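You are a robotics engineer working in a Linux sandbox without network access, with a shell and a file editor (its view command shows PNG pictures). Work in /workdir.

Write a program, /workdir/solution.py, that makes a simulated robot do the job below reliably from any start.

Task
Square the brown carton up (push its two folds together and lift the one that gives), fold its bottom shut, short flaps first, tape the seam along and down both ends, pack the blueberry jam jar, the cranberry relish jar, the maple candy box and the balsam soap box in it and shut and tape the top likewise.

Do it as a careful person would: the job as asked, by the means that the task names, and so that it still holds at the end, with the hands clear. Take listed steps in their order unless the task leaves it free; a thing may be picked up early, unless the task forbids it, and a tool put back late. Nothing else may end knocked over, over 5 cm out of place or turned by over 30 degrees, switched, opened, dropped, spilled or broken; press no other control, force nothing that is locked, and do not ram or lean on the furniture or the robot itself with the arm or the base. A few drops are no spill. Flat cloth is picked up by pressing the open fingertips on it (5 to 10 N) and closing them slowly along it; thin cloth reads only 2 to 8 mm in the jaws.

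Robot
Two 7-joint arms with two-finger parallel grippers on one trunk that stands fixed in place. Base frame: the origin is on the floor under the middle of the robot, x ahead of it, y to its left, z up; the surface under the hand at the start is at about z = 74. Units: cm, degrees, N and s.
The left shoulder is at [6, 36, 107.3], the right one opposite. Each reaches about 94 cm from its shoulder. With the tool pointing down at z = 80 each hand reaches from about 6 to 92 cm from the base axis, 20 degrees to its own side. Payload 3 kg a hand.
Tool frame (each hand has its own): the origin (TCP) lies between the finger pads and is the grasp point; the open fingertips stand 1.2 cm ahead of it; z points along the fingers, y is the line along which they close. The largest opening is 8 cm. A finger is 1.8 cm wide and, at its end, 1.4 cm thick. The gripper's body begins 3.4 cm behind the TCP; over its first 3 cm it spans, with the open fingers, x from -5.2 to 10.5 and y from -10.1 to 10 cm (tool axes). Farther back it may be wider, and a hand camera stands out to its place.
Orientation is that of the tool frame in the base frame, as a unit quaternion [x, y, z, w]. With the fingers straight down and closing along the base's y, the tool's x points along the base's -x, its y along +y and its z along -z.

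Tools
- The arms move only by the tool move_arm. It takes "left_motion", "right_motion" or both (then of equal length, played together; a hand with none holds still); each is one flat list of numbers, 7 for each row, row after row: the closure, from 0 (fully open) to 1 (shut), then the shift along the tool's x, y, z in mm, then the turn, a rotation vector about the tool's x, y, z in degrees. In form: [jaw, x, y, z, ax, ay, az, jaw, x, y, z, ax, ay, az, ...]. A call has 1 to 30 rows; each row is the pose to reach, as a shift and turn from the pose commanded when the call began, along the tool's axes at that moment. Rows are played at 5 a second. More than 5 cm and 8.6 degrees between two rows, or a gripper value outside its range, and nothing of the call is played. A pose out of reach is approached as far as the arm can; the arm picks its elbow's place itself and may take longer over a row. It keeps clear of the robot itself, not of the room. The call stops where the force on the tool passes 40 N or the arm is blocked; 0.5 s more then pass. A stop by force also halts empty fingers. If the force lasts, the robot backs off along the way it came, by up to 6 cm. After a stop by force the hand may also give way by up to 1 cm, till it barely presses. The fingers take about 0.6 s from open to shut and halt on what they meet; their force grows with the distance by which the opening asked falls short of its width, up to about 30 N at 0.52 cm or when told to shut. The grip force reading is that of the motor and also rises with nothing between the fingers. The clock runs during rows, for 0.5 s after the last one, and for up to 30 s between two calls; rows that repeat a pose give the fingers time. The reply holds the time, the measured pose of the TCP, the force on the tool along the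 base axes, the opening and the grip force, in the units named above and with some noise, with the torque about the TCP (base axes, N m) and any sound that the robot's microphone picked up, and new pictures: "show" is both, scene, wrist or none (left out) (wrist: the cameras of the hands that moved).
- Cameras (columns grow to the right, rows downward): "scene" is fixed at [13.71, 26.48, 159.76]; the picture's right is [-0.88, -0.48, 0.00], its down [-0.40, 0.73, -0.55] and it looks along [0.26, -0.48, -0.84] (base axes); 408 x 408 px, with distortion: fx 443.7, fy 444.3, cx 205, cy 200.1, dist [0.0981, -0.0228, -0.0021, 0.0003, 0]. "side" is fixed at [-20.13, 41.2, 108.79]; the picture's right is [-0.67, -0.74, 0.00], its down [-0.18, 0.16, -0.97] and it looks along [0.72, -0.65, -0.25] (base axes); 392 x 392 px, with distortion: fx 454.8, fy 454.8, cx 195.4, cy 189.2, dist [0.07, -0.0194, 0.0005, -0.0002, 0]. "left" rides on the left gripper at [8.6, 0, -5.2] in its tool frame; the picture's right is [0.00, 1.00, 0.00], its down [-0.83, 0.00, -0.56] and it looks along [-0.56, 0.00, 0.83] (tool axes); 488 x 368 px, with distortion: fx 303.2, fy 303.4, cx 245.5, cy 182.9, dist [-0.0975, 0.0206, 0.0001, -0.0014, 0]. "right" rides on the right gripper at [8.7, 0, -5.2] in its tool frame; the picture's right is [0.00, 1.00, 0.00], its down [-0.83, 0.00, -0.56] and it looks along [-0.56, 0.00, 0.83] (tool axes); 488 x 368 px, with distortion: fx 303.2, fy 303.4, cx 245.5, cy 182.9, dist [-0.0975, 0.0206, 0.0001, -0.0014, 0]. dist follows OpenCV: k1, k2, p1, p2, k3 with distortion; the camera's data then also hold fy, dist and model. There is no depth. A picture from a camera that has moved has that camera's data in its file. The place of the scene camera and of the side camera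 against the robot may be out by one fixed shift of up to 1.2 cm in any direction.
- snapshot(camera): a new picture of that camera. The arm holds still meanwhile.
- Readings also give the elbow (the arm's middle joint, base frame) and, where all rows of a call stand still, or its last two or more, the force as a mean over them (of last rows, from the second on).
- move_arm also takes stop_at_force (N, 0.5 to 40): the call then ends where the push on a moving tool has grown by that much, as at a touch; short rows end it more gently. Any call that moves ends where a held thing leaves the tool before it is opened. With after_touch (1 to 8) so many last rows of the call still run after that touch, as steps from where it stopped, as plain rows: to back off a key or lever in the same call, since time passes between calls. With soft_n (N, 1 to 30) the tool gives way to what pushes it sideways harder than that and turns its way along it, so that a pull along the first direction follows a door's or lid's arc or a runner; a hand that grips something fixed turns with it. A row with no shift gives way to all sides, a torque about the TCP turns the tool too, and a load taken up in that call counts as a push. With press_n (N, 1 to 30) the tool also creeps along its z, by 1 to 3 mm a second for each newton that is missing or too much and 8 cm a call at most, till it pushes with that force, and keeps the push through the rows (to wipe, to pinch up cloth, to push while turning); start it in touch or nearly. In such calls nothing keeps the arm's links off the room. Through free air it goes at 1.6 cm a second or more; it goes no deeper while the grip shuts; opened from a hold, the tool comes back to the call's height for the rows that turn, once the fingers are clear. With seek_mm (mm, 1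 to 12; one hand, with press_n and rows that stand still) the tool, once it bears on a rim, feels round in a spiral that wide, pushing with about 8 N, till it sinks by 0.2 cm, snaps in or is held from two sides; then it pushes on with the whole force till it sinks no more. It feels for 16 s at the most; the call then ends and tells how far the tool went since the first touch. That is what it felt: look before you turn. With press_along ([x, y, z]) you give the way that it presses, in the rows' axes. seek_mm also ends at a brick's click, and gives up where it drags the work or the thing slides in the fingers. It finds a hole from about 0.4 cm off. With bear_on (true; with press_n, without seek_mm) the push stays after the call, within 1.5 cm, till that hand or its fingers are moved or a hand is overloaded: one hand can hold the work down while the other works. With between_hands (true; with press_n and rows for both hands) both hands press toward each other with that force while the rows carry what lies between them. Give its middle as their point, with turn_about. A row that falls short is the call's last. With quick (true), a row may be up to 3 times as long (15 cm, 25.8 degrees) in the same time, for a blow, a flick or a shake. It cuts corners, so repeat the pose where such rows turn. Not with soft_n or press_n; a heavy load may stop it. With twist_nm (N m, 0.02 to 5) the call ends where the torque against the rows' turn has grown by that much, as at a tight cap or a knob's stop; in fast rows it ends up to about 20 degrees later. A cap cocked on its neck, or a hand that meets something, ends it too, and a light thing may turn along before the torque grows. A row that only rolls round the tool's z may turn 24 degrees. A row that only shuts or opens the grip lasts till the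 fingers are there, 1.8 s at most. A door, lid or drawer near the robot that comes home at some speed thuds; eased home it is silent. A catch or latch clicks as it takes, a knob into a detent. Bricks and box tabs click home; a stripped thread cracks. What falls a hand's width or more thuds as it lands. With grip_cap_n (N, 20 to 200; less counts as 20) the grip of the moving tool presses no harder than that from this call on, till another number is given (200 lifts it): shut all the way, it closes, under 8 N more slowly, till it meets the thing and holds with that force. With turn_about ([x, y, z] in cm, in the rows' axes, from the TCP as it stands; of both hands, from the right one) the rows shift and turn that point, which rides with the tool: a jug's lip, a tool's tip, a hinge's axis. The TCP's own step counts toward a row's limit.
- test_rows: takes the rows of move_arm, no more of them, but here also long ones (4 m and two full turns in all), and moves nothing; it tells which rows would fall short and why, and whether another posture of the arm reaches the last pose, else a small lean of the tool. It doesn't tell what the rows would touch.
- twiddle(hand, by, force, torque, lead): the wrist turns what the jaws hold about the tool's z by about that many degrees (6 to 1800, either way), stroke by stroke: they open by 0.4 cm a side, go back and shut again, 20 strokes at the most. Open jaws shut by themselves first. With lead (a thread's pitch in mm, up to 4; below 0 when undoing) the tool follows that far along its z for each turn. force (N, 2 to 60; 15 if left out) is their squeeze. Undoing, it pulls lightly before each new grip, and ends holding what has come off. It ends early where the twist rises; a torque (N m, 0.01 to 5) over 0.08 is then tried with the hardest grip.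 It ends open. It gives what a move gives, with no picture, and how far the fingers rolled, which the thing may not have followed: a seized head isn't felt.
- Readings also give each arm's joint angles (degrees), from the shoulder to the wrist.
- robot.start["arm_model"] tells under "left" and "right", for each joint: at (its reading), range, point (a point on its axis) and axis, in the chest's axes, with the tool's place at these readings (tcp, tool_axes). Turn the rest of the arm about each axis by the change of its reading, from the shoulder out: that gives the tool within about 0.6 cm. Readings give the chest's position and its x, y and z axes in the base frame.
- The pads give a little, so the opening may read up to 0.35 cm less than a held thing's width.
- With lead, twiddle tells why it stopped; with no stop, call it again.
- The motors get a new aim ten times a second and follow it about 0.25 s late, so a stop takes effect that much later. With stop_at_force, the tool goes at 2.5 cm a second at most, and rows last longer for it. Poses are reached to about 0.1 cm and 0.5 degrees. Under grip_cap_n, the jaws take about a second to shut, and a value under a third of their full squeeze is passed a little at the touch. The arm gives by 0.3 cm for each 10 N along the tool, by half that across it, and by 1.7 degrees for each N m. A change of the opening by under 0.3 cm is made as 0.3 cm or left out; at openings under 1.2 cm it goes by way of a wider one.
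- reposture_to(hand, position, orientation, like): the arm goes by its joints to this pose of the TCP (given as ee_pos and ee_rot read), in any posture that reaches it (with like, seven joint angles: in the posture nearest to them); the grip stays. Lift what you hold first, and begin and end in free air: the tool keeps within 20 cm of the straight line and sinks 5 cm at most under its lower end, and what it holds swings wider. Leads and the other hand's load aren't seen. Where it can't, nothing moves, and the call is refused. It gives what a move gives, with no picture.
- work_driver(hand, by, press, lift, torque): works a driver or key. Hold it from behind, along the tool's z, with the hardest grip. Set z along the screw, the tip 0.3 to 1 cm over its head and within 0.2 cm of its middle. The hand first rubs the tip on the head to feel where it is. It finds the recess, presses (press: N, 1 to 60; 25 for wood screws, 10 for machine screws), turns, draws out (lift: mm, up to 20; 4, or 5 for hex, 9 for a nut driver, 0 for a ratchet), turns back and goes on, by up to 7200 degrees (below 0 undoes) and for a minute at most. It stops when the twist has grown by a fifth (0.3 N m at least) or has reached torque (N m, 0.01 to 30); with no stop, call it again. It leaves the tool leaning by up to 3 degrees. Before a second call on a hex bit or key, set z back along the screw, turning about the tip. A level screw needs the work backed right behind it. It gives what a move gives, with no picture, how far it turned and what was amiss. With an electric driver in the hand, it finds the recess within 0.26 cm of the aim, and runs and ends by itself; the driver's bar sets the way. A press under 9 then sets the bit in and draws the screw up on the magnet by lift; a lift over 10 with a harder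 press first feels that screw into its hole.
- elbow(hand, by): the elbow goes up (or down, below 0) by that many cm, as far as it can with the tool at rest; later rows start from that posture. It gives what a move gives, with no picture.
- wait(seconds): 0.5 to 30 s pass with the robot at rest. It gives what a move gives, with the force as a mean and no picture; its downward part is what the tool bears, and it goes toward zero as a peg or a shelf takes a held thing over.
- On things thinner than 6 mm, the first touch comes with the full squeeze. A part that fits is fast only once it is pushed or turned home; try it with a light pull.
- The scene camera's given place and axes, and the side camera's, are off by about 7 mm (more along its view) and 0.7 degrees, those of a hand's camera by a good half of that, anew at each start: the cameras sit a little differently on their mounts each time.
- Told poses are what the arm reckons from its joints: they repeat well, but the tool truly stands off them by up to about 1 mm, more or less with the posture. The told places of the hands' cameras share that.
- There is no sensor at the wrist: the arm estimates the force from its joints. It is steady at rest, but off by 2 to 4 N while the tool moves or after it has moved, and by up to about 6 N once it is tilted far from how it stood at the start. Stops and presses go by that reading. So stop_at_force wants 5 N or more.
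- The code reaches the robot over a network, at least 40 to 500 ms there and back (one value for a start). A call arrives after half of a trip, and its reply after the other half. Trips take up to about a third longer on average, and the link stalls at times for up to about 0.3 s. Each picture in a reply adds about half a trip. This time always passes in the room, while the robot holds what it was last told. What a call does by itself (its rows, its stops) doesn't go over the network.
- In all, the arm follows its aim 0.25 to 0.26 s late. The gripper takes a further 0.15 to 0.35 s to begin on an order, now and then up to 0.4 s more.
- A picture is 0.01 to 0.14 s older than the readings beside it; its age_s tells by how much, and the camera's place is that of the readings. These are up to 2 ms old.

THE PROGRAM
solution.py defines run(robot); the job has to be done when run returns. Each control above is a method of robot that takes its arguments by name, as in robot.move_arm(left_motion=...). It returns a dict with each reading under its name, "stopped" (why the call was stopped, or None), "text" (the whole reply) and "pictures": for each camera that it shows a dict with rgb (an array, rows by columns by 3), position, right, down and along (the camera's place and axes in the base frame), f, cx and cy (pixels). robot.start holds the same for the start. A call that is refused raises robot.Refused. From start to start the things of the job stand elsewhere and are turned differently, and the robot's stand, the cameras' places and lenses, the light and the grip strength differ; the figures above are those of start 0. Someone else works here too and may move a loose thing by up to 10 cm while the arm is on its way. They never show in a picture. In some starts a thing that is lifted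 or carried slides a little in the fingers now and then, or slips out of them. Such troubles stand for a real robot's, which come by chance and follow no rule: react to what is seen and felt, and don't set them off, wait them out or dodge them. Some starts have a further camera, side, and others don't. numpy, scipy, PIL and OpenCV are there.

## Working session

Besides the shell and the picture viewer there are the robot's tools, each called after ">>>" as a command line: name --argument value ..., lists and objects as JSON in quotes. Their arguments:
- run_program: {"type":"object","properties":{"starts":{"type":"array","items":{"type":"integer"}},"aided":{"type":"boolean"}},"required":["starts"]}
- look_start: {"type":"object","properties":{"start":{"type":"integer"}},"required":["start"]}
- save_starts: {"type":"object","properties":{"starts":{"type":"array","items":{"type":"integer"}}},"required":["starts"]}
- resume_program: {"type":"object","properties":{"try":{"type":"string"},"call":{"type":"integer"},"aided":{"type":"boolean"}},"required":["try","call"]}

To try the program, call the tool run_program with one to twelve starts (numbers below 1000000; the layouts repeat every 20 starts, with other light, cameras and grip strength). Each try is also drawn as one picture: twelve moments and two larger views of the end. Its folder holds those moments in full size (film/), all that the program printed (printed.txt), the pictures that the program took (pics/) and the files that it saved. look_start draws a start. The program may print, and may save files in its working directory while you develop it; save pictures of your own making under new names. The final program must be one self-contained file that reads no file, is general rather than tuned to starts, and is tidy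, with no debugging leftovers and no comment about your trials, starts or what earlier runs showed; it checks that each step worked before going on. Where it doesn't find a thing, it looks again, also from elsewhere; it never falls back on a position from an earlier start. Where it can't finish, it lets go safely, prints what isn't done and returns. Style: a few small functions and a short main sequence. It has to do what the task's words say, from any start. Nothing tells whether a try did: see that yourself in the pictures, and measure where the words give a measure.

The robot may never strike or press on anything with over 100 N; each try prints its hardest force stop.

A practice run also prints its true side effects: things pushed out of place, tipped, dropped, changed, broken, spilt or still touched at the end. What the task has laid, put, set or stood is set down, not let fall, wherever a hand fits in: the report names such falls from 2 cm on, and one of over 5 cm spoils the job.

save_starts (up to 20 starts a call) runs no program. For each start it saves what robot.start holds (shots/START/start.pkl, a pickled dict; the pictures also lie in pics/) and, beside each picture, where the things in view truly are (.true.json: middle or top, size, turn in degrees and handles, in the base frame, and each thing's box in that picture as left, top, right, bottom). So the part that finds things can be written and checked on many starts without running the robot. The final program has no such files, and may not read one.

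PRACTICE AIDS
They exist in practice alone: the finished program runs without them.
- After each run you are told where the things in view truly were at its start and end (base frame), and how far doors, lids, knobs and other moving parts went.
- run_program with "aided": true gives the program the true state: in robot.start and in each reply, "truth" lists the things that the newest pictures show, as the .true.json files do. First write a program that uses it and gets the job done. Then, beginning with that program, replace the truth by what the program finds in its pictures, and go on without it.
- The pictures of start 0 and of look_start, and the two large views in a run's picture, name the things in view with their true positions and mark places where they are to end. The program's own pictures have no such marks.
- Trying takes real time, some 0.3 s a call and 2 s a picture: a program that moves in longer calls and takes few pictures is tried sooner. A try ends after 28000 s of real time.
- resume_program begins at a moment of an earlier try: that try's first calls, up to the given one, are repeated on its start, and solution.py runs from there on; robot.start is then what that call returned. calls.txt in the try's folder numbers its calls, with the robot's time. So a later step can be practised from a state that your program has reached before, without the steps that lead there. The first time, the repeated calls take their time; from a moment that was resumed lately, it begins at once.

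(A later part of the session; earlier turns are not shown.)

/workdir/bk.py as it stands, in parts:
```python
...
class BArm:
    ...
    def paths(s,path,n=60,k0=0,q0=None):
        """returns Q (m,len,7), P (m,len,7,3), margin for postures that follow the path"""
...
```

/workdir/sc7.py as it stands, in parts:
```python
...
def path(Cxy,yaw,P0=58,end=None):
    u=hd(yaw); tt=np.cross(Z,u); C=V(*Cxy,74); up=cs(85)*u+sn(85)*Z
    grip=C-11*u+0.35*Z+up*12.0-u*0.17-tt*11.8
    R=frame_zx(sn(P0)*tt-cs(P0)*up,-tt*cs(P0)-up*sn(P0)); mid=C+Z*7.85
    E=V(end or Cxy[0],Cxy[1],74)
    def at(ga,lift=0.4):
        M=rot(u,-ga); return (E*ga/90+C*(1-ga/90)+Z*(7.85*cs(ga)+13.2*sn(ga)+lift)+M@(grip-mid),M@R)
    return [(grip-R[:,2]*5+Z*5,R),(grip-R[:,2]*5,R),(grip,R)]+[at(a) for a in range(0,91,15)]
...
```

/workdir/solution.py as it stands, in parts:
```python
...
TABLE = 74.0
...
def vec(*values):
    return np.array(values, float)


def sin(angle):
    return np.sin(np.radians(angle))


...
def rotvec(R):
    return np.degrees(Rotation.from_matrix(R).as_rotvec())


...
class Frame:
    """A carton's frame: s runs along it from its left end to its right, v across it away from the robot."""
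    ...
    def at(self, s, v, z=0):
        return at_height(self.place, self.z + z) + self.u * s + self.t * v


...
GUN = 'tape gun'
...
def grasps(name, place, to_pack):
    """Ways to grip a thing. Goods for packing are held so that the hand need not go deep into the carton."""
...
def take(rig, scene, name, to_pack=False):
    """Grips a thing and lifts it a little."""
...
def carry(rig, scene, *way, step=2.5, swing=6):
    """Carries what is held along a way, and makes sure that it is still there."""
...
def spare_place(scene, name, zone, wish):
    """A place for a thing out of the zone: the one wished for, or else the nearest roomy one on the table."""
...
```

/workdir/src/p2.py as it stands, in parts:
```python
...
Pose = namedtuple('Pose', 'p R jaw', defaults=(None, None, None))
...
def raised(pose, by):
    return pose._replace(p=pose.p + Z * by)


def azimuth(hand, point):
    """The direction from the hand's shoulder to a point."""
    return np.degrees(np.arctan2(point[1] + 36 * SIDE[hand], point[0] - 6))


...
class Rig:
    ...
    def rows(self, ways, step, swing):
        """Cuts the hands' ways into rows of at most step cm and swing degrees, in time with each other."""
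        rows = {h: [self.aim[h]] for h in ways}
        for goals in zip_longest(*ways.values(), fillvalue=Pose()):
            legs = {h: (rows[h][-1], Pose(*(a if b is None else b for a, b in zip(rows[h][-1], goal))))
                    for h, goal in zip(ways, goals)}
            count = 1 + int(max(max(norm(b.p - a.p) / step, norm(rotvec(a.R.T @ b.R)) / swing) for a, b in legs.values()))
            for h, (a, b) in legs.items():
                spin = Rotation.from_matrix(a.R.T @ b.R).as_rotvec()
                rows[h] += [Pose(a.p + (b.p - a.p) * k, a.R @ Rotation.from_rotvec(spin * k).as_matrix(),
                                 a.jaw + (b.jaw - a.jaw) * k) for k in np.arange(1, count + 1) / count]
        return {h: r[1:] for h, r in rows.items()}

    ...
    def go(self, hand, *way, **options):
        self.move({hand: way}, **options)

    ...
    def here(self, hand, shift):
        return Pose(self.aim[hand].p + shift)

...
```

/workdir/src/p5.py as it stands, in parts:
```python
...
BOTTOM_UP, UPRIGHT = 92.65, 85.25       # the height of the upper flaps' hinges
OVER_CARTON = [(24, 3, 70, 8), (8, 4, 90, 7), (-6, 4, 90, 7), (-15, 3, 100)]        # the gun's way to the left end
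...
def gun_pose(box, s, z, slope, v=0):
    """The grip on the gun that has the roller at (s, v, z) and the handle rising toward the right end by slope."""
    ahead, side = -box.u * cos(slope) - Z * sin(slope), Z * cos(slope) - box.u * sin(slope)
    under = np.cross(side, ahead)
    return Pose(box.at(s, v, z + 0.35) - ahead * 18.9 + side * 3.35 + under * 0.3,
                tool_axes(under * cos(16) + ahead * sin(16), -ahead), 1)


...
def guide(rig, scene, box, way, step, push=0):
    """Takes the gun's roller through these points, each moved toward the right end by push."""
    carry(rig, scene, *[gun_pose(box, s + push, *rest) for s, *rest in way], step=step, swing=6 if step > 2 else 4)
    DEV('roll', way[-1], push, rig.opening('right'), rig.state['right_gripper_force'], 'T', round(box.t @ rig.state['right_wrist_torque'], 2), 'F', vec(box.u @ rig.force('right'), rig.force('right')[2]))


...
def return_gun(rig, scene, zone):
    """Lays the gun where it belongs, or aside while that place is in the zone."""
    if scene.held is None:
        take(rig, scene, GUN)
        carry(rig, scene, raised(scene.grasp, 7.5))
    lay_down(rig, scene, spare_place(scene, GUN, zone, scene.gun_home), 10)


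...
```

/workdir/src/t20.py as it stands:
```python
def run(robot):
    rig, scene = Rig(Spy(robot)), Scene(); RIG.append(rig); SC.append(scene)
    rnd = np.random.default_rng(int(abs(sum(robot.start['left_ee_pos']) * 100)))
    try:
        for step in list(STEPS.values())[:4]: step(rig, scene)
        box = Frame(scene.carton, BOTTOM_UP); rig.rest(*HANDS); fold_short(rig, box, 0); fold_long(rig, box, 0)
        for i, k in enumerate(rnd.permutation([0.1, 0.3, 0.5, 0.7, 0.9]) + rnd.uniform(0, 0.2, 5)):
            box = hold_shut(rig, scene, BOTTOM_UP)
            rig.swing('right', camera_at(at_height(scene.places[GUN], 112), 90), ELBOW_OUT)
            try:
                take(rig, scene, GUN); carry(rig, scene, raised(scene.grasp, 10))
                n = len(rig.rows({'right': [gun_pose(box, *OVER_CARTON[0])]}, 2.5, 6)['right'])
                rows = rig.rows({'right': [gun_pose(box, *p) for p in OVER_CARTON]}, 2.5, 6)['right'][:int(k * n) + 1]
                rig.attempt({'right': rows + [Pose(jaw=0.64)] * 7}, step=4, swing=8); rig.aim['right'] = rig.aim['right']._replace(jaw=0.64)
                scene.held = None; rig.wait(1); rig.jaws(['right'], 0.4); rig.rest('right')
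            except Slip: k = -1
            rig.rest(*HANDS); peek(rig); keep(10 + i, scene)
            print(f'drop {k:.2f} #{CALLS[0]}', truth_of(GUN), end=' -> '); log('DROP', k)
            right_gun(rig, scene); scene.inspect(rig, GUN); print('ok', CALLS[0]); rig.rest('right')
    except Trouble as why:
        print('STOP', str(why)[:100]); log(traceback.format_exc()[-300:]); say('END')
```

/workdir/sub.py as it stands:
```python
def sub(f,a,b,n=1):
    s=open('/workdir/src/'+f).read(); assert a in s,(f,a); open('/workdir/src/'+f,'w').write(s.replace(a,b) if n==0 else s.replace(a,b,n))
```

View /workdir/tmp/a.png

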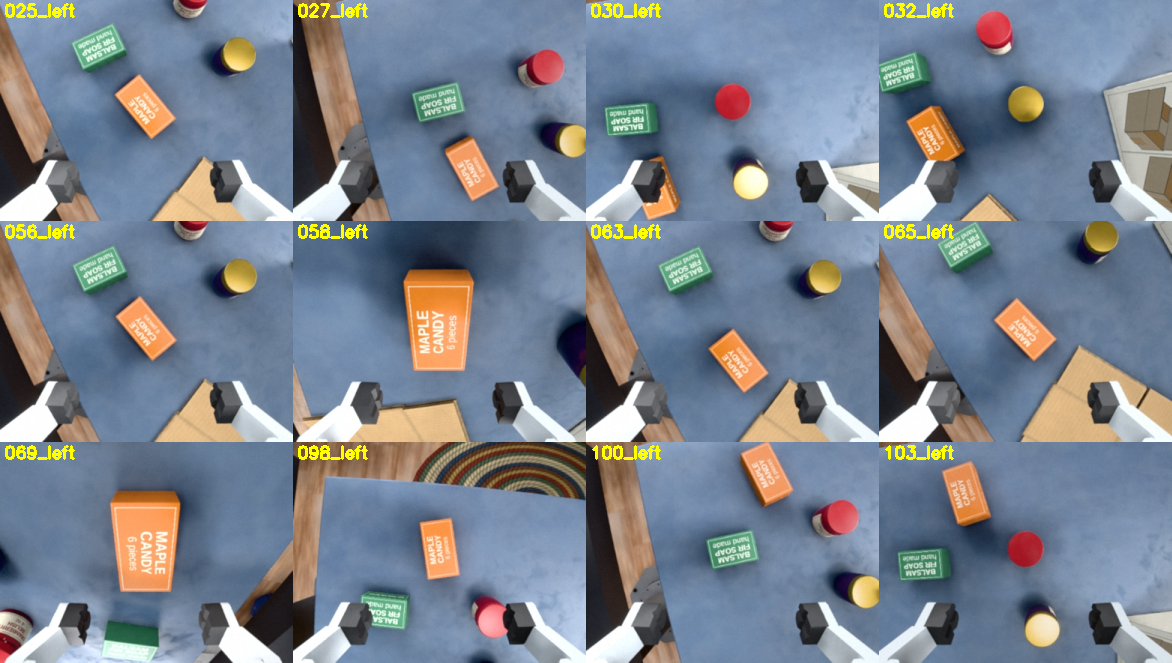

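```bash
cd /workdir; grep -n "OVER_CARTON\|check_seat\|take_back\|return_gun" src/p[0-7].py; diff -r src_090 src | head -60
```

```text
src/p3.py:258:def take_back(rig, scene, *way_back):
src/p5.py:5:OVER_CARTON = [(24, 3, 70, 8), (8, 4, 90, 7), (-6, 4, 90, 7), (-15, 3, 100)]        # the gun's way to the left end
src/p5.py:155:def check_seat(rig, scene, *way_back):
src/p5.py:161:        take_back(rig, scene, *way_back)
src/p5.py:199:    check_seat(rig, scene)
src/p5.py:200:    guide(rig, scene, box, OVER_CARTON, 2.5)
src/p5.py:201:    check_seat(rig, scene, *[gun_pose(box, *point) for point in OVER_CARTON[::-1]])
src/p5.py:210:    guide(rig, scene, box, OVER_CARTON[:1], 2.5)
src/p5.py:227:def return_gun(rig, scene, zone):
src/p5.py:251:        again(return_gun, rig, scene, zone)
src/p6.py:94:        take_back(rig, scene, *way[::-1])
src/p6.py:149:        again(return_gun, rig, scene, cells_under(scene.carton, -13, 13, 9.5))
diff -r src_090/dev.py src/dev.py
82a83,85
> spy('find_handle', lambda r, rig: log(f'#{CALLS[0]} handle', r, round(float(LAST[0]), 2), truth_of(GUN)))
> spy('lay_from_hanging', lambda r, rig, *a: log(f'#{CALLS[0]} laid', rig.opening('right'), rig.force('right')))
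> spy('draw_clear', lambda r, rig, *a: log(f'#{CALLS[0]} drawn', r))
diff -r src_090/p2.py src/p2.py
19a20,24
> def reach(hand, points):
>     """The level distances from the hand's shoulder to points."""
>     return np.hypot(points[..., 0] - 6, points[..., 1] + 36 * SIDE[hand])
> 
> 
diff -r src_090/p3.py src/p3.py
271c271
<     reach = np.hypot(places[:, 0] - 6, places[:, 1] + 36 * SIDE[THINGS[name].hand])
---
>     within_reach = abs(reach(THINGS[name].hand, places) - 56) < 16
274c274
<     good = (reach > 40) & (reach < 72) & (to_border > 1.5) & (to_others > 2.5) & (room(zone, name, places) > 1)
---
>     good = within_reach & (to_border > 1.5) & (to_others > 2.5) & (room(zone, name, places) > 1)
331,333c331,334
<     """If the fallen gun lies too near the carton for a grip, presses on its roll and draws it away. Tells whether it did."""
<     roll = Frame(place, 78.5).at(12, 0)
<     cramped = cells_under(scene.carton + np.r_[heading(place[2]) * 16, 0], -23, 23, 19) | cells_under(scene.carton, -21, 21, 17)
---
>     """If the fallen gun lies too near the carton or the robot, presses on its roll and draws it away. Tells whether it did."""
>     roll, from_grip = Frame(place, 78.5).at(12, 0), heading(place[2]) * 16
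>     cramped = cells_under(scene.carton + np.r_[from_grip, 0], -23, 23, 19) | cells_under(scene.carton, -21, 21, 17)
>     cramped |= reach('right', CELLS - from_grip) < 35
diff -r src_090/p5.py src/p5.py
54c54
<         reach, off = 6.5 - min(2, 3 * steep), vec(0.9, 1.4) @ abs(normal @ R[:, :2])
---
>         length, off = 6.5 - min(2, 3 * steep), vec(0.9, 1.4) @ abs(normal @ R[:, :2])
56,57c56,57
<         reach, off = 6.5, ((0.9 if long else 1.9) - 1.1 * steep) / (-R[:, 2] @ along)
<     return Pose(hinge + along * reach + normal * (off + gap + 0.35 * (face > 0)) - R[:, 2] * 1.2, R, 0 if long else 1)
---
>         length, off = 6.5, ((0.9 if long else 1.9) - 1.1 * steep) / (-R[:, 2] @ along)
>     return Pose(hinge + along * length + normal * (off + gap + 0.35 * (face > 0)) - R[:, 2] * 1.2, R, 0 if long else 1)
Only in src: t19.py
Only in src: t20.py
Only in src: tr2.py
```

```bash
cd /workdir; python3 - <<'E'
from sub import sub
sub('p2.py','''def azimuth(hand''','''def blend(a, b, share):
    """The pose at that share of the way from a to b."""
    spin = Rotation.from_rotvec(np.radians(rotvec(a.R.T @ b.R)) * share).as_matrix()
    return Pose(a.p + (b.p - a.p) * share, a.R @ spin, a.jaw + (b.jaw - a.jaw) * share)


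def azimuth(hand''')
sub('p2.py','''                spin = Rotation.from_matrix(a.R.T @ b.R).as_rotvec()
                rows[h] += [Pose(a.p + (b.p - a.p) * k, a.R @ Rotation.from_rotvec(spin * k).as_matrix(),
                                 a.jaw + (b.jaw - a.jaw) * k) for k in np.arange(1, count + 1) / count]
''','''                rows[h] += [blend(a, b, k / count) for k in range(1, count + 1)]
''')
sub('p5.py','''OVER_CARTON = [(24, 3, 70, 8), (8, 4, 90, 7), (-6, 4, 90, 7), (-15, 3, 100)]        # the gun's way to the left end
''','')
sub('p5.py','''def check_seat(''','''def gun_ways(grasp, box):
    """The way that turns the gun upright, low over the table beside the carton, and its way on to the left end."""
    flat, upright = raised(grasp, 5), gun_pose(box, 26, TABLE + 4 - box.z, 70, 13)
    turning = [raised(blend(flat, upright, share), 3.6 * sin(180 * share)) for share in np.linspace(0, 1, 5)]
    over = [gun_pose(box, *point) for point in ((8, 4, 90, 7), (-6, 4, 90, 7), (-15, 3, 100))]
    return turning + [gun_pose(box, 24, 3, 70, 9)], over


def check_seat(''')
sub('p5.py','''    carry(rig, scene, raised(scene.grasp, 10))
    check_seat(rig, scene)
    guide(rig, scene, box, OVER_CARTON, 2.5)
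    check_seat(rig, scene, *[gun_pose(box, *point) for point in OVER_CARTON[::-1]])
''','''    up, over = gun_ways(scene.grasp, box)
    carry(rig, scene, up[0])
    check_seat(rig, scene)
    carry(rig, scene, *up, *over)
    check_seat(rig, scene, *over[::-1], *up[::-1])
''')
sub('p5.py','''    guide(rig, scene, box, OVER_CARTON[:1], 2.5)
    rig.go('left', rig.here('left', Z * 5), rig.here('left', Z * 13 - box.u * 12), step=2)
''','''    carry(rig, scene, *up[::-1])
    rig.go('left', rig.here('left', Z * 5), rig.here('left', Z * 13 - box.u * 12), step=2)
''')
sub('p5.py','step=step, swing=6 if step > 2 else 4)','step=step, swing=4)')
sub('p5.py','spare_place(scene, GUN, zone, scene.gun_home), 10)','spare_place(scene, GUN, zone, scene.gun_home), 7.5)')
s=open('src/t20.py').read()
s=s.replace("for i, k in enumerate(rnd.permutation([0.1, 0.3, 0.5, 0.7, 0.9]) + rnd.uniform(0, 0.2, 5)):","for i, k in enumerate([rnd.uniform(0.42, 0.65), rnd.uniform(0.65, 1), rnd.uniform(0.3, 0.6), rnd.uniform(1, 1.45), rnd.uniform(1.45, 2.4)]):")
s=s.replace("""take(rig, scene, GUN); carry(rig, scene, raised(scene.grasp, 10))
                n = len(rig.rows({'right': [gun_pose(box, *OVER_CARTON[0])]}, 2.5, 6)['right'])
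                rows = rig.rows({'right': [gun_pose(box, *p) for p in OVER_CARTON]}, 2.5, 6)['right'][:int(k * n) + 1]""","""take(rig, scene, GUN); up, over = gun_ways(scene.grasp._replace(jaw=1), box); carry(rig, scene, up[0])
                n = len(rig.rows({'right': up[1:-1]}, 2.5, 6)['right'])
                rows = rig.rows({'right': up[1:] + over}, 2.5, 6)['right'][:int(k * n) + 1]""")
open('src/t20.py','w').write(s)
E
./mkt.sh t20.py; cd tmp; cat > q1.py <<'E'
import sys; sys.path.insert(0,'..')
from solution import *
import solution as S
import importlib.util, os
os.chdir('/workdir'); import bk
for home,work in (((42,-50,8),(42.3,-25,-107)),((43,-60,25),(42.3,-25,-111)),((53,-61,2),(42.3,-25,-107)),((65,-55,10),(46.5,-29,-113)),((47,-64,-10),(42,-25,-115))):
    g=grasps(GUN,vec(*home,0),False)[0]
    for z in (BOTTOM_UP,UPRIGHT):
        box=Frame(vec(*work,0),z); up,over=gun_ways(g,box)
        ref=gun_pose(box,0,0,70); loc=ref.R.T@(box.at(0,0,0.35)-ref.p)
        way=up+over; path=[blend(a,b,k) for a,b in zip(way,way[1:]) for k in (0,.33,.66)]
        r=bk.BA['right'].paths(path,q0=(-55,10,35,115,0,70,50))
        print(home,z,[round((q.p+q.R@loc)[2]-74,1) for q in path[:13:2]], None if r is None else (r[2].round(), r[0][0,12].round(), r[0][0,15].round()))
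E
python3 q1.py 2>&1 | sed 's/np.float64//g'
```

```text
(42, -50, 8) 92.65 [(7.7), (7.2), (6.5), (5.9), (4.7), (4.2), (4.3)] None
(42, -50, 8) 85.25 [(7.7), (7.2), (6.5), (5.9), (4.7), (4.2), (4.3)] None
(43, -60, 25) 92.65 [(7.7), (7.4), (6.7), (6.2), (5.0), (4.3), (4.3)] (array([23.]), array([-42.,  37.,  16.,  91.,  -6., 128., -15.]), array([-43.,  19.,  18.,  93.,  -1., 144., -15.]))
(43, -60, 25) 85.25 [(7.7), (7.4), (6.7), (6.2), (5.0), (4.3), (4.3)] (array([23.]), array([-42.,  37.,  16.,  91.,  -6., 128., -15.]), array([-43.,  22.,  18.,  99.,  -2., 135., -15.]))
(53, -61, 2) 92.65 [(7.7), (7.1), (6.4), (5.8), (4.7), (4.2), (4.3)] (array([31.]), array([-53.,  45.,  35.,  85., -13., 132.,  -7.]), array([-57.,  27.,  39.,  87.,  -4., 147.,  -8.]))
(53, -61, 2) 85.25 [(7.7), (7.1), (6.4), (5.8), (4.7), (4.2), (4.3)] (array([31.]), array([-53.,  45.,  35.,  85., -13., 132.,  -7.]), array([-57.,  30.,  38.,  94.,  -6., 137.,  -8.]))
(65, -55, 10) 92.65 [(7.7), (7.2), (6.6), (6.0), (4.8), (4.2), (4.3)] (array([30.]), array([-53.,  50.,  31.,  75., -12., 136.,  -7.]), array([-56.,  32.,  35.,  78.,  -3., 149.,  -5.]))
(65, -55, 10) 85.25 [(7.7), (7.2), (6.6), (6.0), (4.8), (4.2), (4.3)] (array([39.]), array([-53.,  50.,  31.,  75., -12., 136.,  -7.]), array([-56.,  35.,  34.,  85.,  -5., 140.,  -6.]))
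(47, -64, -10) 92.65 [(7.7), (7.1), (6.4), (5.7), (4.6), (4.1), (4.3)] (array([23.]), array([-65.,  40.,  40.,  97.,  -9., 126.,  -3.]), array([-70.,  20.,  46.,  98.,   1., 142.,  -5.]))
(47, -64, -10) 85.25 [(7.7), (7.1), (6.4), (5.7), (4.6), (4.1), (4.3)] (array([23.]), array([-65.,  40.,  40.,  97.,  -9., 126.,  -3.]), array([-70.,  24.,  45., 104.,  -2., 133.,  -5.]))
```

```bash
cd /workdir; python3 - <<'E'
from sub import sub
sub('p5.py','raised(grasp, 5), gun_pose(box, 26, TABLE + 4 - box.z','raised(grasp, 4), gun_pose(box, 26, TABLE + 3.6 - box.z')
E
./mkt.sh t20.py
```

```text
(no output)
```

>>> run_program --starts '[501,504,506,507,509,514,519]' --aided true

```text
start 501: the program ran to its end; ended at 658 s after 276 calls; force stops 1, the hardest at 40 N; side effects: none; picture: runs/093_start501/film.png
truly, at the start (base frame, cm): brown carton middle [42.3, -18.6, 74.2], turned -62.0 degrees; blueberry jam jar middle [59.3, 10.3, 76.8], turned 61.0 degrees; brown carton inside top [37.9, -20.9, 81.8], turned -62.0 degrees; cranberry relish jar middle [57.9, 22.2, 76.8], turned -40.0 degrees; maple candy box middle [43.4, 9.3, 75.5], turned 104.0 degrees; balsam soap box middle [40.8, 21.1, 75.5], turned 179.0 degrees; brown carton back top flap middle [57.7, -27.4, 75.1], turned to 0.0 degrees (shut 90.0, open 0.0); brown carton back wall middle [49.4, -31.8, 75.1], turned to 178.0 degrees (shut 90.0, open 0.0); carton leaflet middle [82.2, -12.3, 87.3], turned -91.0 degrees; brown carton front top flap middle [50.6, -14.2, 74.2], turned to 0.0 degrees (shut 90.0, open 0.0); brown carton back bottom flap middle [41.1, -36.3, 75.1], turned to 0.0 degrees (shut 90.0, open 0.0); brown carton left top flap middle [48.6, -11.3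, 74.8], turned to 0.0 degrees (shut 90.0, open 0.0); red tape gun middle [47.3, -52.2, 76.9], turned 12.0 degrees; brown carton left wall middle [40.7, -15.5, 74.8], turned to 2.0 degrees (shut 90.0, open 0.0); brown carton front bottom flap middle [34.0, -23.0, 74.2], turned to 0.0 degrees (shut 90.0, open 0.0); brown carton left bottom flap middle [32.7, -19.8, 74.8], turned to 0.0 degrees (shut 90.0, open 0.0)
truly, at the end (base frame, cm): brown carton middle [34.4, -20.8, 87.1], turned -95.0 degrees; blueberry jam jar middle [59.3, 10.3, 76.8], turned 61.0 degrees; brown carton inside top [42.1, -21.4, 92.1], turned -95.0 degrees; cranberry relish jar middle [57.9, 22.2, 76.8], turned -40.0 degrees; maple candy box middle [49.0, 32.0, 75.5], turned 104.0 degrees; balsam soap box middle [40.8, 21.1, 75.5], turned 179.0 degrees; red tape gun middle [47.6, -48.1, 78.9], turned -87.0 degrees; brown carton right bottom flap middle [41.3, -28.5, 92.0], turned to 95.0 degrees (shut 90.0, open 0.0); brown carton right wall middle [41.2, -32.3, 87.1], turned to 92.1 degrees (shut 90.0, open 0.0); brown carton back bottom flap middle [46.7, -21.2, 95.0], turned to 53.3 degrees (shut 90.0, open 0.0); brown carton front bottom flap middle [37.5, -21.0, 95.0], turned to 53.3 degrees (shut 90.0, open 0.0); brown carton left wall middle [43.0, -10.0, 87.1], turned to 92.1 degrees (shut 90.0, open 0.0); brown carton right top flap middle [41.2, -32.2, 78.2], turned to 1.5 degrees (shut 90.0, open 0.0); brown carton left bottom flap middle [42.8, -13.8, 92.0], turned to 94.7 degrees (shut 90.0, open 0.0); brown carton back wall middle [49.8, -21.5, 87.1], turned to 87.9 degrees (shut 90.0, open 0.0)
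truly, parts that move: brown carton back top flap turns from 90 (shut) to 0 (open) degrees: 0 at the start, 0 to 1.7 on the way, 1.1 at the end; brown carton back wall turns from 90 (shut) to 0 (open) degrees: 178 at the start, 45 to 178 on the way, 87.9 at the end; brown carton front top flap turns from 90 (shut) to 0 (open) degrees: 0 at the start, -0.3 to 1.2 on the way, 0.3 at the end; brown carton back bottom flap turns from 90 (shut) to 0 (open) degrees: 0 at the start, 0 to 90.4 on the way, 53.3 at the end; brown carton left top flap turns from 90 (shut) to 0 (open) degrees: 0 at the start, 0 to 0 on the way, 0 at the end; brown carton left wall turns from 90 (shut) to 0 (open) degrees: 2 at the start, 2 to 135 on the way, 92.1 at the end; brown carton front bottom flap turns from 90 (shut) to 0 (open) degrees: 0 at the start, 0 to 90.4 on the way, 53.3 at the end; brown carton left bottom flap turns from 90 (shut) to 0 (open) degrees: 0 at the start, -0.4 to 155.7 on the way, 94.7 at the end
drop 0.56 #157 ([43.5, -60.1, 76.9], 27.0, 0) -> ok 181
drop 0.95 #213 ([47.1, -52.5, 78.9], -87.0, 90) -> STOP the tape gun cannot be taken up again

start 504: the program ran to its end; ended at 874 s after 405 calls; force stops 0; side effects: none; picture: runs/093_start504/film.png
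truly, at the start (base frame, cm): brown carton middle [40.5, -11.2, 74.2], turned -101.0 degrees; blueberry jam jar middle [51.6, 14.2, 76.8], turned 64.0 degrees; brown carton inside top [35.6, -10.3, 81.8], turned -101.0 degrees; cranberry relish jar middle [51.6, 25.6, 76.8], turned -179.0 degrees; maple candy box middle [40.8, 10.0, 75.5], turned 135.0 degrees; balsam soap box middle [36.6, 19.7, 75.5], turned -4.0 degrees; carton leaflet middle [72.4, -17.2, 87.3], turned -97.0 degrees; brown carton left top flap middle [50.0, -9.5, 74.8], turned to 0.0 degrees (shut 90.0, open 0.0); brown carton front top flap middle [49.7, -13.0, 74.2], turned to 0.0 degrees (shut 90.0, open 0.0); brown carton back top flap middle [46.9, -27.7, 75.1], turned to 0.0 degrees (shut 90.0, open 0.0); brown carton left wall middle [41.1, -7.8, 74.8], turned to 2.0 degrees (shut 90.0, open 0.0); brown carton right top flap middle [45.9, -31.1, 74.4], turned to -0.0 degrees (shut 90.0, open 0.0); brown carton back wall middle [37.7, -26.0, 75.1], turned to 178.0 degrees (shut 90.0, open 0.0); brown carton right wall middle [37.0, -29.4, 74.4], turned to 2.0 degrees (shut 90.0, open 0.0); brown carton left bottom flap middle [32.3, -6.1, 74.8], turned to 0.0 degrees (shut 90.0, open 0.0); brown carton front bottom flap middle [31.3, -9.5, 74.2], turned to 0.0 degrees (shut 90.0, open 0.0)
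truly, at the end (base frame, cm): brown carton middle [35.9, -24.0, 87.1], turned -88.0 degrees; blueberry jam jar middle [51.6, 14.2, 76.8], turned 64.0 degrees; brown carton inside top [43.5, -23.7, 92.1], turned -88.0 degrees; cranberry relish jar middle [51.6, 25.6, 76.8], turned -179.0 degrees; maple candy box middle [64.0, 13.9, 75.5], turned 134.0 degrees; balsam soap box middle [36.6, 19.7, 75.5], turned -4.0 degrees; brown carton right bottom flap middle [43.7, -30.8, 92.1], turned to 93.7 degrees (shut 90.0, open 0.0); brown carton right wall middle [44.0, -34.6, 87.1], turned to 92.0 degrees (shut 90.0, open 0.0); red tape gun middle [48.5, -58.9, 76.9], turned 58.0 degrees; brown carton front bottom flap middle [38.9, -23.8, 95.0], turned to 53.3 degrees (shut 90.0, open 0.0); brown carton back bottom flap middle [48.1, -23.0, 95.0], turned to 53.3 degrees (shut 90.0, open 0.0); brown carton right top flap middle [44.0, -34.6, 78.2], turned to -0.1 degrees (shut 90.0, open 0.0); brown carton back wall middle [51.2, -22.8, 87.1], turned to 88.0 degrees (shut 90.0, open 0.0); brown carton left wall middle [43.1, -12.2, 87.1], turned to 92.0 degrees (shut 90.0, open 0.0); brown carton left bottom flap middle [43.4, -16.0, 92.2], turned to 92.2 degrees (shut 90.0, open 0.0)
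truly, parts that move: brown carton left top flap turns from 90 (shut) to 0 (open) degrees: 0 at the start, 0 to 0 on the way, 0 at the end; brown carton front top flap turns from 90 (shut) to 0 (open) degrees: 0 at the start, -0.6 to 0.8 on the way, 0.2 at the end; brown carton back top flap turns from 90 (shut) to 0 (open) degrees: 0 at the start, 0 to 2.7 on the way, 1.1 at the end; brown carton left wall turns from 90 (shut) to 0 (open) degrees: 2 at the start, 2 to 135 on the way, 92 at the end; brown carton right top flap turns from 90 (shut) to 0 (open) degrees: -0 at the start, -0.1 to -0 on the way, -0.1 at the end; brown carton back wall turns from 90 (shut) to 0 (open) degrees: 178 at the start, 45 to 178 on the way, 88 at the end; brown carton right wall turns from 90 (shut) to 0 (open) degrees: 2 at the start, 2 to 135 on the way, 92 at the end; brown carton left bottom flap turns from 90 (shut) to 0 (open) degrees: 0 at the start, -0.5 to 152 on the way, 92.2 at the end
drop 0.53 #157 ([43.9, -61.0, 76.9], 42.0, 0) -> ok 165
drop 0.84 #197 ([44.4, -51.3, 76.7], -5.0, 176) -> ok 231
drop 0.50 #263 ([47.7, -60.9, 76.9], 57.0, 0) -> ok 269
drop 1.02 #301 ([44.1, -55.3, 76.9], -102.0, 0) -> ok 335
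drop 2.19 #368 ([28.1, -52.8, 76.9], -41.0, 0) -> ok 403

start 506: the program ran to its end; ended at 794 s after 412 calls; force stops 0; side effects: gift gun on the floor; picture: runs/093_start506/film.png
truly, at the start (base frame, cm): brown carton middle [61.3, -20.5, 74.2], turned -106.0 degrees; blueberry jam jar middle [73.5, 4.1, 76.8], turned 84.0 degrees; brown carton inside top [56.5, -19.1, 81.8], turned -106.0 degrees; cranberry relish jar middle [73.7, 13.9, 76.8], turned -109.0 degrees; maple candy box middle [60.0, 3.6, 75.5], turned 170.0 degrees; balsam soap box middle [55.7, 18.0, 75.5], turned 60.0 degrees; brown carton back bottom flap middle [48.2, -32.4, 75.1], turned to 0.0 degrees (shut 90.0, open 0.0); brown carton back wall middle [57.2, -34.9, 75.1], turned to 178.0 degrees (shut 90.0, open 0.0); brown carton right bottom flap middle [47.6, -35.8, 74.4], turned to -0.0 degrees (shut 90.0, open 0.0); brown carton back top flap middle [66.3, -37.5, 75.1], turned to 0.0 degrees (shut 90.0, open 0.0); brown carton front bottom flap middle [52.3, -17.9, 74.2], turned to 0.0 degrees (shut 90.0, open 0.0); brown carton left bottom flap middle [53.6, -14.7, 74.8], turned to 0.0 degrees (shut 90.0, open 0.0); brown carton left wall middle [62.3, -17.1, 74.8], turned to 2.0 degrees (shut 90.0, open 0.0); brown carton front top flap middle [70.3, -23.0, 74.2], turned to 0.0 degrees (shut 90.0, open 0.0); brown carton left top flap middle [70.9, -19.5, 74.8], turned to 0.0 degrees (shut 90.0, open 0.0); red tape gun middle [65.4, -55.4, 76.9], turned 10.0 degrees
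truly, at the end (base frame, cm): brown carton middle [40.9, -28.5, 86.7], turned -92.0 degrees; blueberry jam jar middle [73.5, 4.1, 76.8], turned 84.0 degrees; brown carton inside top [48.4, -28.8, 91.9], turned -92.0 degrees; cranberry relish jar middle [73.7, 13.9, 76.8], turned -109.0 degrees; maple candy box middle [68.0, 25.0, 75.5], turned 170.0 degrees; balsam soap box middle [55.7, 18.0, 75.5], turned 60.0 degrees; brown carton right bottom flap middle [48.0, -35.9, 92.1], turned to 89.8 degrees (shut 90.0, open 0.0); brown carton right wall middle [48.2, -39.7, 86.9], turned to 91.7 degrees (shut 90.0, open 0.0); brown carton front bottom flap middle [43.7, -28.6, 94.7], turned to 52.9 degrees (shut 90.0, open 0.0); brown carton back bottom flap middle [53.0, -28.5, 94.9], turned to 53.4 degrees (shut 90.0, open 0.0); brown carton right top flap middle [48.4, -39.7, 77.9], turned to 0.8 degrees (shut 90.0, open 0.0); brown carton back wall middle [56.2, -28.6, 87.2], turned to 88.3 degrees (shut 90.0, open 0.0); brown carton left bottom flap middle [48.8, -21.2, 91.8], turned to 95.6 degrees (shut 90.0, open 0.0); brown carton front top flap middle [41.2, -28.5, 77.4], turned to 1.3 degrees (shut 90.0, open 0.0); brown carton back top flap middle [56.4, -28.6, 77.8], turned to 1.2 degrees (shut 90.0, open 0.0)
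truly, parts that move: brown carton back bottom flap turns from 90 (shut) to 0 (open) degrees: 0 at the start, 0 to 90.5 on the way, 53.4 at the end; brown carton back wall turns from 90 (shut) to 0 (open) degrees: 178 at the start, 45 to 178 on the way, 88.3 at the end; brown carton right bottom flap turns from 90 (shut) to 0 (open) degrees: -0 at the start, -0 to 147.9 on the way, 89.8 at the end; brown carton back top flap turns from 90 (shut) to 0 (open) degrees: 0 at the start, 0 to 5.2 on the way, 1.2 at the end; brown carton front bottom flap turns from 90 (shut) to 0 (open) degrees: 0 at the start, 0 to 90 on the way, 52.9 at the end; brown carton left bottom flap turns from 90 (shut) to 0 (open) degrees: 0 at the start, -1.2 to 157.8 on the way, 95.6 at the end; brown carton left wall turns from 90 (shut) to 0 (open) degrees: 2 at the start, 2 to 135 on the way, 91.7 at the end; brown carton front top flap turns from 90 (shut) to 0 (open) degrees: 0 at the start, 0 to 2 on the way, 1.3 at the end
drop 0.43 #157 ([47.6, -63.9, 76.9], 5.0, 0) -> ok 180
drop 0.84 #212 ([52.4, -59.9, 76.7], -15.0, 175) -> ok 235
drop 0.34 #267 ([58.2, -62.8, 76.9], 6.0, 0) -> ok 275
drop 1.39 #307 ([59.9, -56.8, 92.3], 57.0, 79) -> STOP the tape gun cannot be taken up again

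start 507: the program ran to its end; ended at 1115 s after 478 calls; force stops 1, the hardest at 40 N; side effects: none; picture: runs/093_start507/film.png
truly, at the start (base frame, cm): brown carton middle [42.2, -9.6, 74.2], turned -81.0 degrees; blueberry jam jar middle [52.5, 7.7, 76.8], turned -65.0 degrees; brown carton inside top [37.3, -10.4, 81.8], turned -81.0 degrees; cranberry relish jar middle [51.5, 16.5, 76.8], turned -77.0 degrees; maple candy box middle [31.8, 8.7, 75.5], turned 148.0 degrees; balsam soap box middle [42.6, 13.1, 75.5], turned -65.0 degrees; brown carton back top flap middle [53.8, -23.0, 75.1], turned to 0.0 degrees (shut 90.0, open 0.0); carton leaflet middle [77.0, -21.6, 87.3], turned -100.0 degrees; brown carton back wall middle [44.5, -24.4, 75.1], turned to 178.0 degrees (shut 90.0, open 0.0); brown carton back bottom flap middle [35.3, -25.8, 75.1], turned to 0.0 degrees (shut 90.0, open 0.0); red tape gun middle [44.7, -49.6, 76.9], turned 12.0 degrees; brown carton front top flap middle [51.5, -8.1, 74.2], turned to 0.0 degrees (shut 90.0, open 0.0); brown carton left top flap middle [50.6, -4.7, 74.8], turned to 0.0 degrees (shut 90.0, open 0.0); brown carton left wall middle [41.7, -6.1, 74.8], turned to 2.0 degrees (shut 90.0, open 0.0); brown carton front bottom flap middle [33.0, -11.0, 74.2], turned to 0.0 degrees (shut 90.0, open 0.0); brown carton left bottom flap middle [32.8, -7.5, 74.8], turned to 0.0 degrees (shut 90.0, open 0.0)
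truly, at the end (base frame, cm): brown carton middle [34.6, -25.0, 87.1], turned -87.0 degrees; blueberry jam jar middle [58.9, 5.0, 76.8], turned -74.0 degrees; brown carton inside top [42.2, -24.5, 92.1], turned -87.0 degrees; cranberry relish jar middle [51.5, 16.5, 76.8], turned -77.0 degrees; maple candy box middle [31.8, 8.7, 75.5], turned 148.0 degrees; balsam soap box middle [40.7, 19.5, 75.5], turned -65.0 degrees; brown carton right bottom flap middle [42.5, -31.7, 92.1], turned to 92.9 degrees (shut 90.0, open 0.0); brown carton right wall middle [42.9, -35.5, 87.1], turned to 91.9 degrees (shut 90.0, open 0.0); red tape gun middle [50.4, -57.0, 76.9], turned 7.0 degrees; brown carton back bottom flap middle [46.8, -23.8, 95.0], turned to 53.4 degrees (shut 90.0, open 0.0); brown carton front bottom flap middle [37.6, -24.8, 95.0], turned to 53.3 degrees (shut 90.0, open 0.0); brown carton right top flap middle [42.9, -35.4, 78.2], turned to 0.7 degrees (shut 90.0, open 0.0); brown carton back wall middle [49.9, -23.6, 87.1], turned to 88.1 degrees (shut 90.0, open 0.0); brown carton left wall middle [41.6, -13.1, 87.1], turned to 91.9 degrees (shut 90.0, open 0.0); brown carton left bottom flap middle [41.9, -16.9, 92.0], turned to 95.2 degrees (shut 90.0, open 0.0)
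truly, parts that move: brown carton back top flap turns from 90 (shut) to 0 (open) degrees: 0 at the start, -0.3 to 2.2 on the way, 0.7 at the end; brown carton back wall turns from 90 (shut) to 0 (open) degrees: 178 at the start, 45 to 178 on the way, 88.1 at the end; brown carton back bottom flap turns from 90 (shut) to 0 (open) degrees: 0 at the start, 0 to 90.5 on the way, 53.4 at the end; brown carton front top flap turns from 90 (shut) to 0 (open) degrees: 0 at the start, -0.6 to 1.3 on the way, -0.4 at the end; brown carton left top flap turns from 90 (shut) to 0 (open) degrees: 0 at the start, 0 to 0.1 on the way, 0.1 at the end; brown carton left wall turns from 90 (shut) to 0 (open) degrees: 2 at the start, 2 to 135 on the way, 91.9 at the end; brown carton front bottom flap turns from 90 (shut) to 0 (open) degrees: 0 at the start, 0 to 90.4 on the way, 53.3 at the end; brown carton left bottom flap turns from 90 (shut) to 0 (open) degrees: 0 at the start, -0.3 to 156.6 on the way, 95.2 at the end
the blueberry jam jar slipped; it is taken up again
drop 0.59 #194 ([47.1, -56.0, 76.9], 13.0, 0) -> ok 202
drop 0.92 #234 ([50.6, -53.8, 78.9], -86.0, 90) -> ok 278
drop 0.50 #310 ([47.7, -62.9, 76.9], 60.0, 0) -> ok 334
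drop 1.32 #366 ([52.9, -34.4, 78.9], -90.0, 90) -> ok 408
drop 1.83 #441 ([38.8, -51.7, 76.9], -59.0, 0) -> ok 476

start 509: the program ran to its end; ended at 1087 s after 556 calls; force stops 0; side effects: none; picture: runs/093_start509/film.png
truly, at the start (base frame, cm): brown carton middle [38.8, -10.1, 74.2], turned -11.0 degrees; blueberry jam jar middle [50.5, 13.7, 76.8], turned -41.0 degrees; brown carton inside top [37.9, -15.0, 81.8], turned -11.0 degrees; cranberry relish jar middle [53.7, 30.1, 76.8], turned 58.0 degrees; maple candy box middle [32.8, 12.5, 75.5], turned 161.0 degrees; balsam soap box middle [39.4, 24.3, 75.5], turned -111.0 degrees; brown carton back wall middle [53.5, -13.0, 75.1], turned to 178.0 degrees (shut 90.0, open 0.0); brown carton right wall middle [57.0, -13.7, 74.4], turned to 2.0 degrees (shut 90.0, open 0.0); brown carton back bottom flap middle [51.7, -22.2, 75.1], turned to 0.0 degrees (shut 90.0, open 0.0); brown carton back top flap middle [55.4, -3.8, 75.1], turned to 0.0 degrees (shut 90.0, open 0.0); brown carton right bottom flap middle [55.2, -22.5, 74.4], turned to -0.0 degrees (shut 90.0, open 0.0); brown carton right top flap middle [58.7, -4.9, 74.4], turned to -0.0 degrees (shut 90.0, open 0.0); carton leaflet middle [77.7, -10.6, 87.3], turned -97.0 degrees; brown carton front bottom flap middle [37.0, -19.3, 74.2], turned to 0.0 degrees (shut 90.0, open 0.0); brown carton left wall middle [35.4, -9.4, 74.8], turned to 2.0 degrees (shut 90.0, open 0.0); brown carton front top flap middle [40.7, -0.9, 74.2], turned to 0.0 degrees (shut 90.0, open 0.0)
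truly, at the end (base frame, cm): brown carton middle [35.4, -25.0, 87.1], turned -91.0 degrees; blueberry jam jar middle [50.5, 13.7, 76.8], turned -41.0 degrees; brown carton inside top [43.1, -25.1, 92.1], turned -91.0 degrees; cranberry relish jar middle [53.7, 30.1, 76.8], turned 58.0 degrees; maple candy box middle [32.8, 12.5, 75.5], turned 161.0 degrees; balsam soap box middle [39.4, 24.3, 75.5], turned -111.0 degrees; brown carton right bottom flap middle [42.8, -32.2, 92.1], turned to 92.8 degrees (shut 90.0, open 0.0); brown carton right wall middle [43.0, -36.0, 87.1], turned to 92.1 degrees (shut 90.0, open 0.0); red tape gun middle [49.4, -46.8, 82.7], turned -70.0 degrees; brown carton back bottom flap middle [47.7, -24.6, 95.0], turned to 53.4 degrees (shut 90.0, open 0.0); brown carton front bottom flap middle [38.4, -25.0, 95.0], turned to 53.3 degrees (shut 90.0, open 0.0); brown carton right top flap middle [42.9, -36.0, 78.2], turned to -0.0 degrees (shut 90.0, open 0.0); brown carton back wall middle [50.7, -24.6, 87.1], turned to 87.9 degrees (shut 90.0, open 0.0); brown carton left wall middle [43.2, -13.6, 87.1], turned to 92.1 degrees (shut 90.0, open 0.0); brown carton left bottom flap middle [43.3, -17.4, 92.0], turned to 95.0 degrees (shut 90.0, open 0.0)
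truly, parts that move: brown carton back wall turns from 90 (shut) to 0 (open) degrees: 178 at the start, 45 to 178 on the way, 87.9 at the end; brown carton right wall turns from 90 (shut) to 0 (open) degrees: 2 at the start, 2 to 135 on the way, 92.1 at the end; brown carton back bottom flap turns from 90 (shut) to 0 (open) degrees: 0 at the start, 0 to 90.4 on the way, 53.4 at the end; brown carton back top flap turns from 90 (shut) to 0 (open) degrees: 0 at the start, -0.3 to 1.9 on the way, 0.6 at the end; brown carton right bottom flap turns from 90 (shut) to 0 (open) degrees: -0 at the start, -0.1 to 152.8 on the way, 92.8 at the end; brown carton right top flap turns from 90 (shut) to 0 (open) degrees: -0 at the start, -0 to -0 on the way, -0 at the end; brown carton front bottom flap turns from 90 (shut) to 0 (open) degrees: 0 at the start, 0 to 90.4 on the way, 53.3 at the end; brown carton left wall turns from 90 (shut) to 0 (open) degrees: 2 at the start, 2 to 135 on the way, 92.1 at the end
drop 0.57 #181 ([47.0, -64.8, 76.9], 55.0, 0) -> ok 205
drop 0.77 #237 ([35.5, -50.9, 78.9], 6.0, 90) -> ok 257
drop 0.57 #289 ([47.0, -59.3, 76.9], 16.0, 0) -> ok 297
drop 1.13 #329 ([41.3, -55.7, 76.9], -92.0, 0) -> ok 364
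drop 1.93 #397 ([49.4, -46.8, 82.7], -70.0, 90) -> STOP the tape gun cannot be taken up again

start 514: the program ran to its end; ended at 856 s after 391 calls; force stops 0; side effects: none; picture: runs/093_start514/film.png
truly, at the start (base frame, cm): brown carton middle [47.6, -17.6, 74.2], turned -94.0 degrees; blueberry jam jar middle [63.4, 6.1, 76.8], turned 159.0 degrees; brown carton inside top [42.7, -17.3, 81.8], turned -94.0 degrees; cranberry relish jar middle [64.2, 14.7, 76.8], turned -90.0 degrees; maple candy box middle [42.0, 3.3, 75.5], turned -137.0 degrees; balsam soap box middle [44.9, 17.2, 75.5], turned -153.0 degrees; brown carton back top flap middle [55.8, -33.3, 75.1], turned to 0.0 degrees (shut 90.0, open 0.0); brown carton right top flap middle [55.2, -36.8, 74.4], turned to -0.0 degrees (shut 90.0, open 0.0); brown carton back wall middle [46.5, -32.6, 75.1], turned to 178.0 degrees (shut 90.0, open 0.0); brown carton front top flap middle [57.0, -18.3, 74.2], turned to 0.0 degrees (shut 90.0, open 0.0); brown carton right wall middle [46.2, -36.1, 74.4], turned to 2.0 degrees (shut 90.0, open 0.0); carton leaflet middle [85.3, -21.7, 87.3], turned -101.0 degrees; brown carton left top flap middle [56.8, -14.8, 74.8], turned to 0.0 degrees (shut 90.0, open 0.0); red tape gun middle [53.2, -55.3, 76.9], turned 25.0 degrees; brown carton left wall middle [47.9, -14.1, 74.8], turned to 2.0 degrees (shut 90.0, open 0.0); brown carton back bottom flap middle [37.1, -31.9, 75.1], turned to 0.0 degrees (shut 90.0, open 0.0)
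truly, at the end (base frame, cm): brown carton middle [35.6, -25.5, 87.1], turned -82.0 degrees; blueberry jam jar middle [63.4, 6.1, 76.8], turned 159.0 degrees; brown carton inside top [43.2, -24.5, 92.1], turned -82.0 degrees; cranberry relish jar middle [64.2, 14.7, 76.8], turned -90.0 degrees; maple candy box middle [58.0, 25.0, 75.5], turned -137.0 degrees; balsam soap box middle [44.9, 17.2, 75.5], turned -153.0 degrees; brown carton right bottom flap middle [44.0, -31.5, 92.1], turned to 93.3 degrees (shut 90.0, open 0.0); brown carton right wall middle [44.6, -35.3, 87.1], turned to 92.2 degrees (shut 90.0, open 0.0); red tape gun middle [52.5, -55.5, 76.9], turned 40.0 degrees; brown carton front bottom flap middle [38.6, -25.1, 95.0], turned to 53.3 degrees (shut 90.0, open 0.0); brown carton back bottom flap middle [47.7, -23.3, 95.0], turned to 53.4 degrees (shut 90.0, open 0.0); brown carton right top flap middle [44.6, -35.3, 78.2], turned to -0.0 degrees (shut 90.0, open 0.0); brown carton back wall middle [50.7, -22.9, 87.1], turned to 87.8 degrees (shut 90.0, open 0.0); brown carton left wall middle [41.6, -13.1, 87.1], turned to 92.2 degrees (shut 90.0, open 0.0); brown carton left bottom flap middle [42.3, -16.8, 92.0], turned to 95.5 degrees (shut 90.0, open 0.0)
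truly, parts that move: brown carton back top flap turns from 90 (shut) to 0 (open) degrees: 0 at the start, -1 to 1.6 on the way, 0.5 at the end; brown carton right top flap turns from 90 (shut) to 0 (open) degrees: -0 at the start, -0 to -0 on the way, -0 at the end; brown carton back wall turns from 90 (shut) to 0 (open) degrees: 178 at the start, 45 to 178 on the way, 87.8 at the end; brown carton front top flap turns from 90 (shut) to 0 (open) degrees: 0 at the start, -0.9 to 1.6 on the way, 0.5 at the end; brown carton right wall turns from 90 (shut) to 0 (open) degrees: 2 at the start, 2 to 135 on the way, 92.2 at the end; brown carton left top flap turns from 90 (shut) to 0 (open) degrees: 0 at the start, 0 to 0 on the way, 0 at the end; brown carton left wall turns from 90 (shut) to 0 (open) degrees: 2 at the start, 2 to 135 on the way, 92.2 at the end; brown carton back bottom flap turns from 90 (shut) to 0 (open) degrees: 0 at the start, 0 to 90.5 on the way, 53.4 at the end
drop 0.51 #121 ([46.5, -62.0, 76.9], 44.0, 0) -> ok 145
drop 0.96 #177 ([40.3, -52.5, 76.9], -98.0, 0) -> ok 211
drop 0.38 #243 ([50.7, -56.8, 76.9], 40.0, 0) -> ok 251
drop 1.43 #283 ([54.2, -33.2, 78.9], -105.0, 90) -> ok 332
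drop 2.27 #365 ([57.8, -52.6, 76.9], 175.0, 0) -> ok 389

start 519: the program ran to its end; ended at 654 s after 325 calls; force stops 0; side effects: gift gun on the floor; picture: runs/093_start519/film.png
truly, at the start (base frame, cm): brown carton middle [54.5, -25.5, 74.2], turned -100.0 degrees; blueberry jam jar middle [60.2, -6.7, 76.8], turned 143.0 degrees; brown carton inside top [49.6, -24.6, 81.8], turned -100.0 degrees; cranberry relish jar middle [58.0, 5.1, 76.8], turned 168.0 degrees; maple candy box middle [42.6, -2.1, 75.5], turned 170.0 degrees; balsam soap box middle [43.2, 7.8, 75.5], turned -155.0 degrees; brown carton back wall middle [51.9, -40.2, 75.1], turned to 178.0 degrees (shut 90.0, open 0.0); brown carton back top flap middle [61.1, -41.9, 75.1], turned to 0.0 degrees (shut 90.0, open 0.0); brown carton right wall middle [51.3, -43.7, 74.4], turned to 2.0 degrees (shut 90.0, open 0.0); brown carton back bottom flap middle [42.6, -38.6, 75.1], turned to 0.0 degrees (shut 90.0, open 0.0); brown carton right top flap middle [60.1, -45.2, 74.4], turned to -0.0 degrees (shut 90.0, open 0.0); brown carton left wall middle [55.1, -22.0, 74.8], turned to 2.0 degrees (shut 90.0, open 0.0); brown carton front top flap middle [63.7, -27.1, 74.2], turned to 0.0 degrees (shut 90.0, open 0.0); brown carton right bottom flap middle [42.4, -42.1, 74.4], turned to -0.0 degrees (shut 90.0, open 0.0); brown carton left top flap middle [64.0, -23.6, 74.8], turned to 0.0 degrees (shut 90.0, open 0.0); brown carton front bottom flap middle [45.3, -23.8, 74.2], turned to 0.0 degrees (shut 90.0, open 0.0)
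truly, at the end (base frame, cm): brown carton middle [35.6, -23.5, 87.1], turned -101.0 degrees; blueberry jam jar middle [68.0, 0.0, 76.8], turned 143.0 degrees; brown carton inside top [43.2, -25.0, 92.1], turned -101.0 degrees; cranberry relish jar middle [58.0, 5.1, 76.8], turned 168.0 degrees; maple candy box middle [56.1, 16.0, 75.5], turned 170.0 degrees; balsam soap box middle [41.0, 12.9, 75.5], turned -155.0 degrees; brown carton right bottom flap middle [41.7, -31.9, 92.1], turned to 93.6 degrees (shut 90.0, open 0.0); brown carton right wall middle [41.2, -35.7, 87.1], turned to 91.8 degrees (shut 90.0, open 0.0); brown carton back bottom flap middle [47.8, -25.3, 95.0], turned to 53.3 degrees (shut 90.0, open 0.0); brown carton front bottom flap middle [38.7, -24.1, 95.0], turned to 53.3 degrees (shut 90.0, open 0.0); brown carton right top flap middle [41.1, -35.7, 78.2], turned to -0.0 degrees (shut 90.0, open 0.0); brown carton back wall middle [50.8, -25.9, 87.1], turned to 88.2 degrees (shut 90.0, open 0.0); brown carton left wall middle [45.3, -13.7, 87.1], turned to 91.8 degrees (shut 90.0, open 0.0); brown carton left bottom flap middle [44.7, -17.5, 92.2], turned to 91.2 degrees (shut 90.0, open 0.0); brown carton back top flap middle [50.7, -25.9, 77.8], turned to 1.9 degrees (shut 90.0, open 0.0)
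truly, parts that move: brown carton back wall turns from 90 (shut) to 0 (open) degrees: 178 at the start, 45 to 178 on the way, 88.2 at the end; brown carton back top flap turns from 90 (shut) to 0 (open) degrees: 0 at the start, 0 to 2.8 on the way, 1.9 at the end; brown carton right wall turns from 90 (shut) to 0 (open) degrees: 2 at the start, 2 to 135 on the way, 91.8 at the end; brown carton back bottom flap turns from 90 (shut) to 0 (open) degrees: 0 at the start, 0 to 90.4 on the way, 53.3 at the end; brown carton right top flap turns from 90 (shut) to 0 (open) degrees: -0 at the start, -0 to -0 on the way, -0 at the end; brown carton left wall turns from 90 (shut) to 0 (open) degrees: 2 at the start, 2 to 135 on the way, 91.8 at the end; brown carton front top flap turns from 90 (shut) to 0 (open) degrees: 0 at the start, -0.5 to 1.2 on the way, -0.2 at the end; brown carton right bottom flap turns from 90 (shut) to 0 (open) degrees: -0 at the start, -0 to 154 on the way, 93.6 at the end
drop 0.50 #165 ([44.6, -58.6, 76.9], 6.0, 0) -> ok 188
drop 0.85 #220 ([53.4, -60.7, 80.9], 3.0, 0) -> STOP the tape gun cannot be taken up again
```

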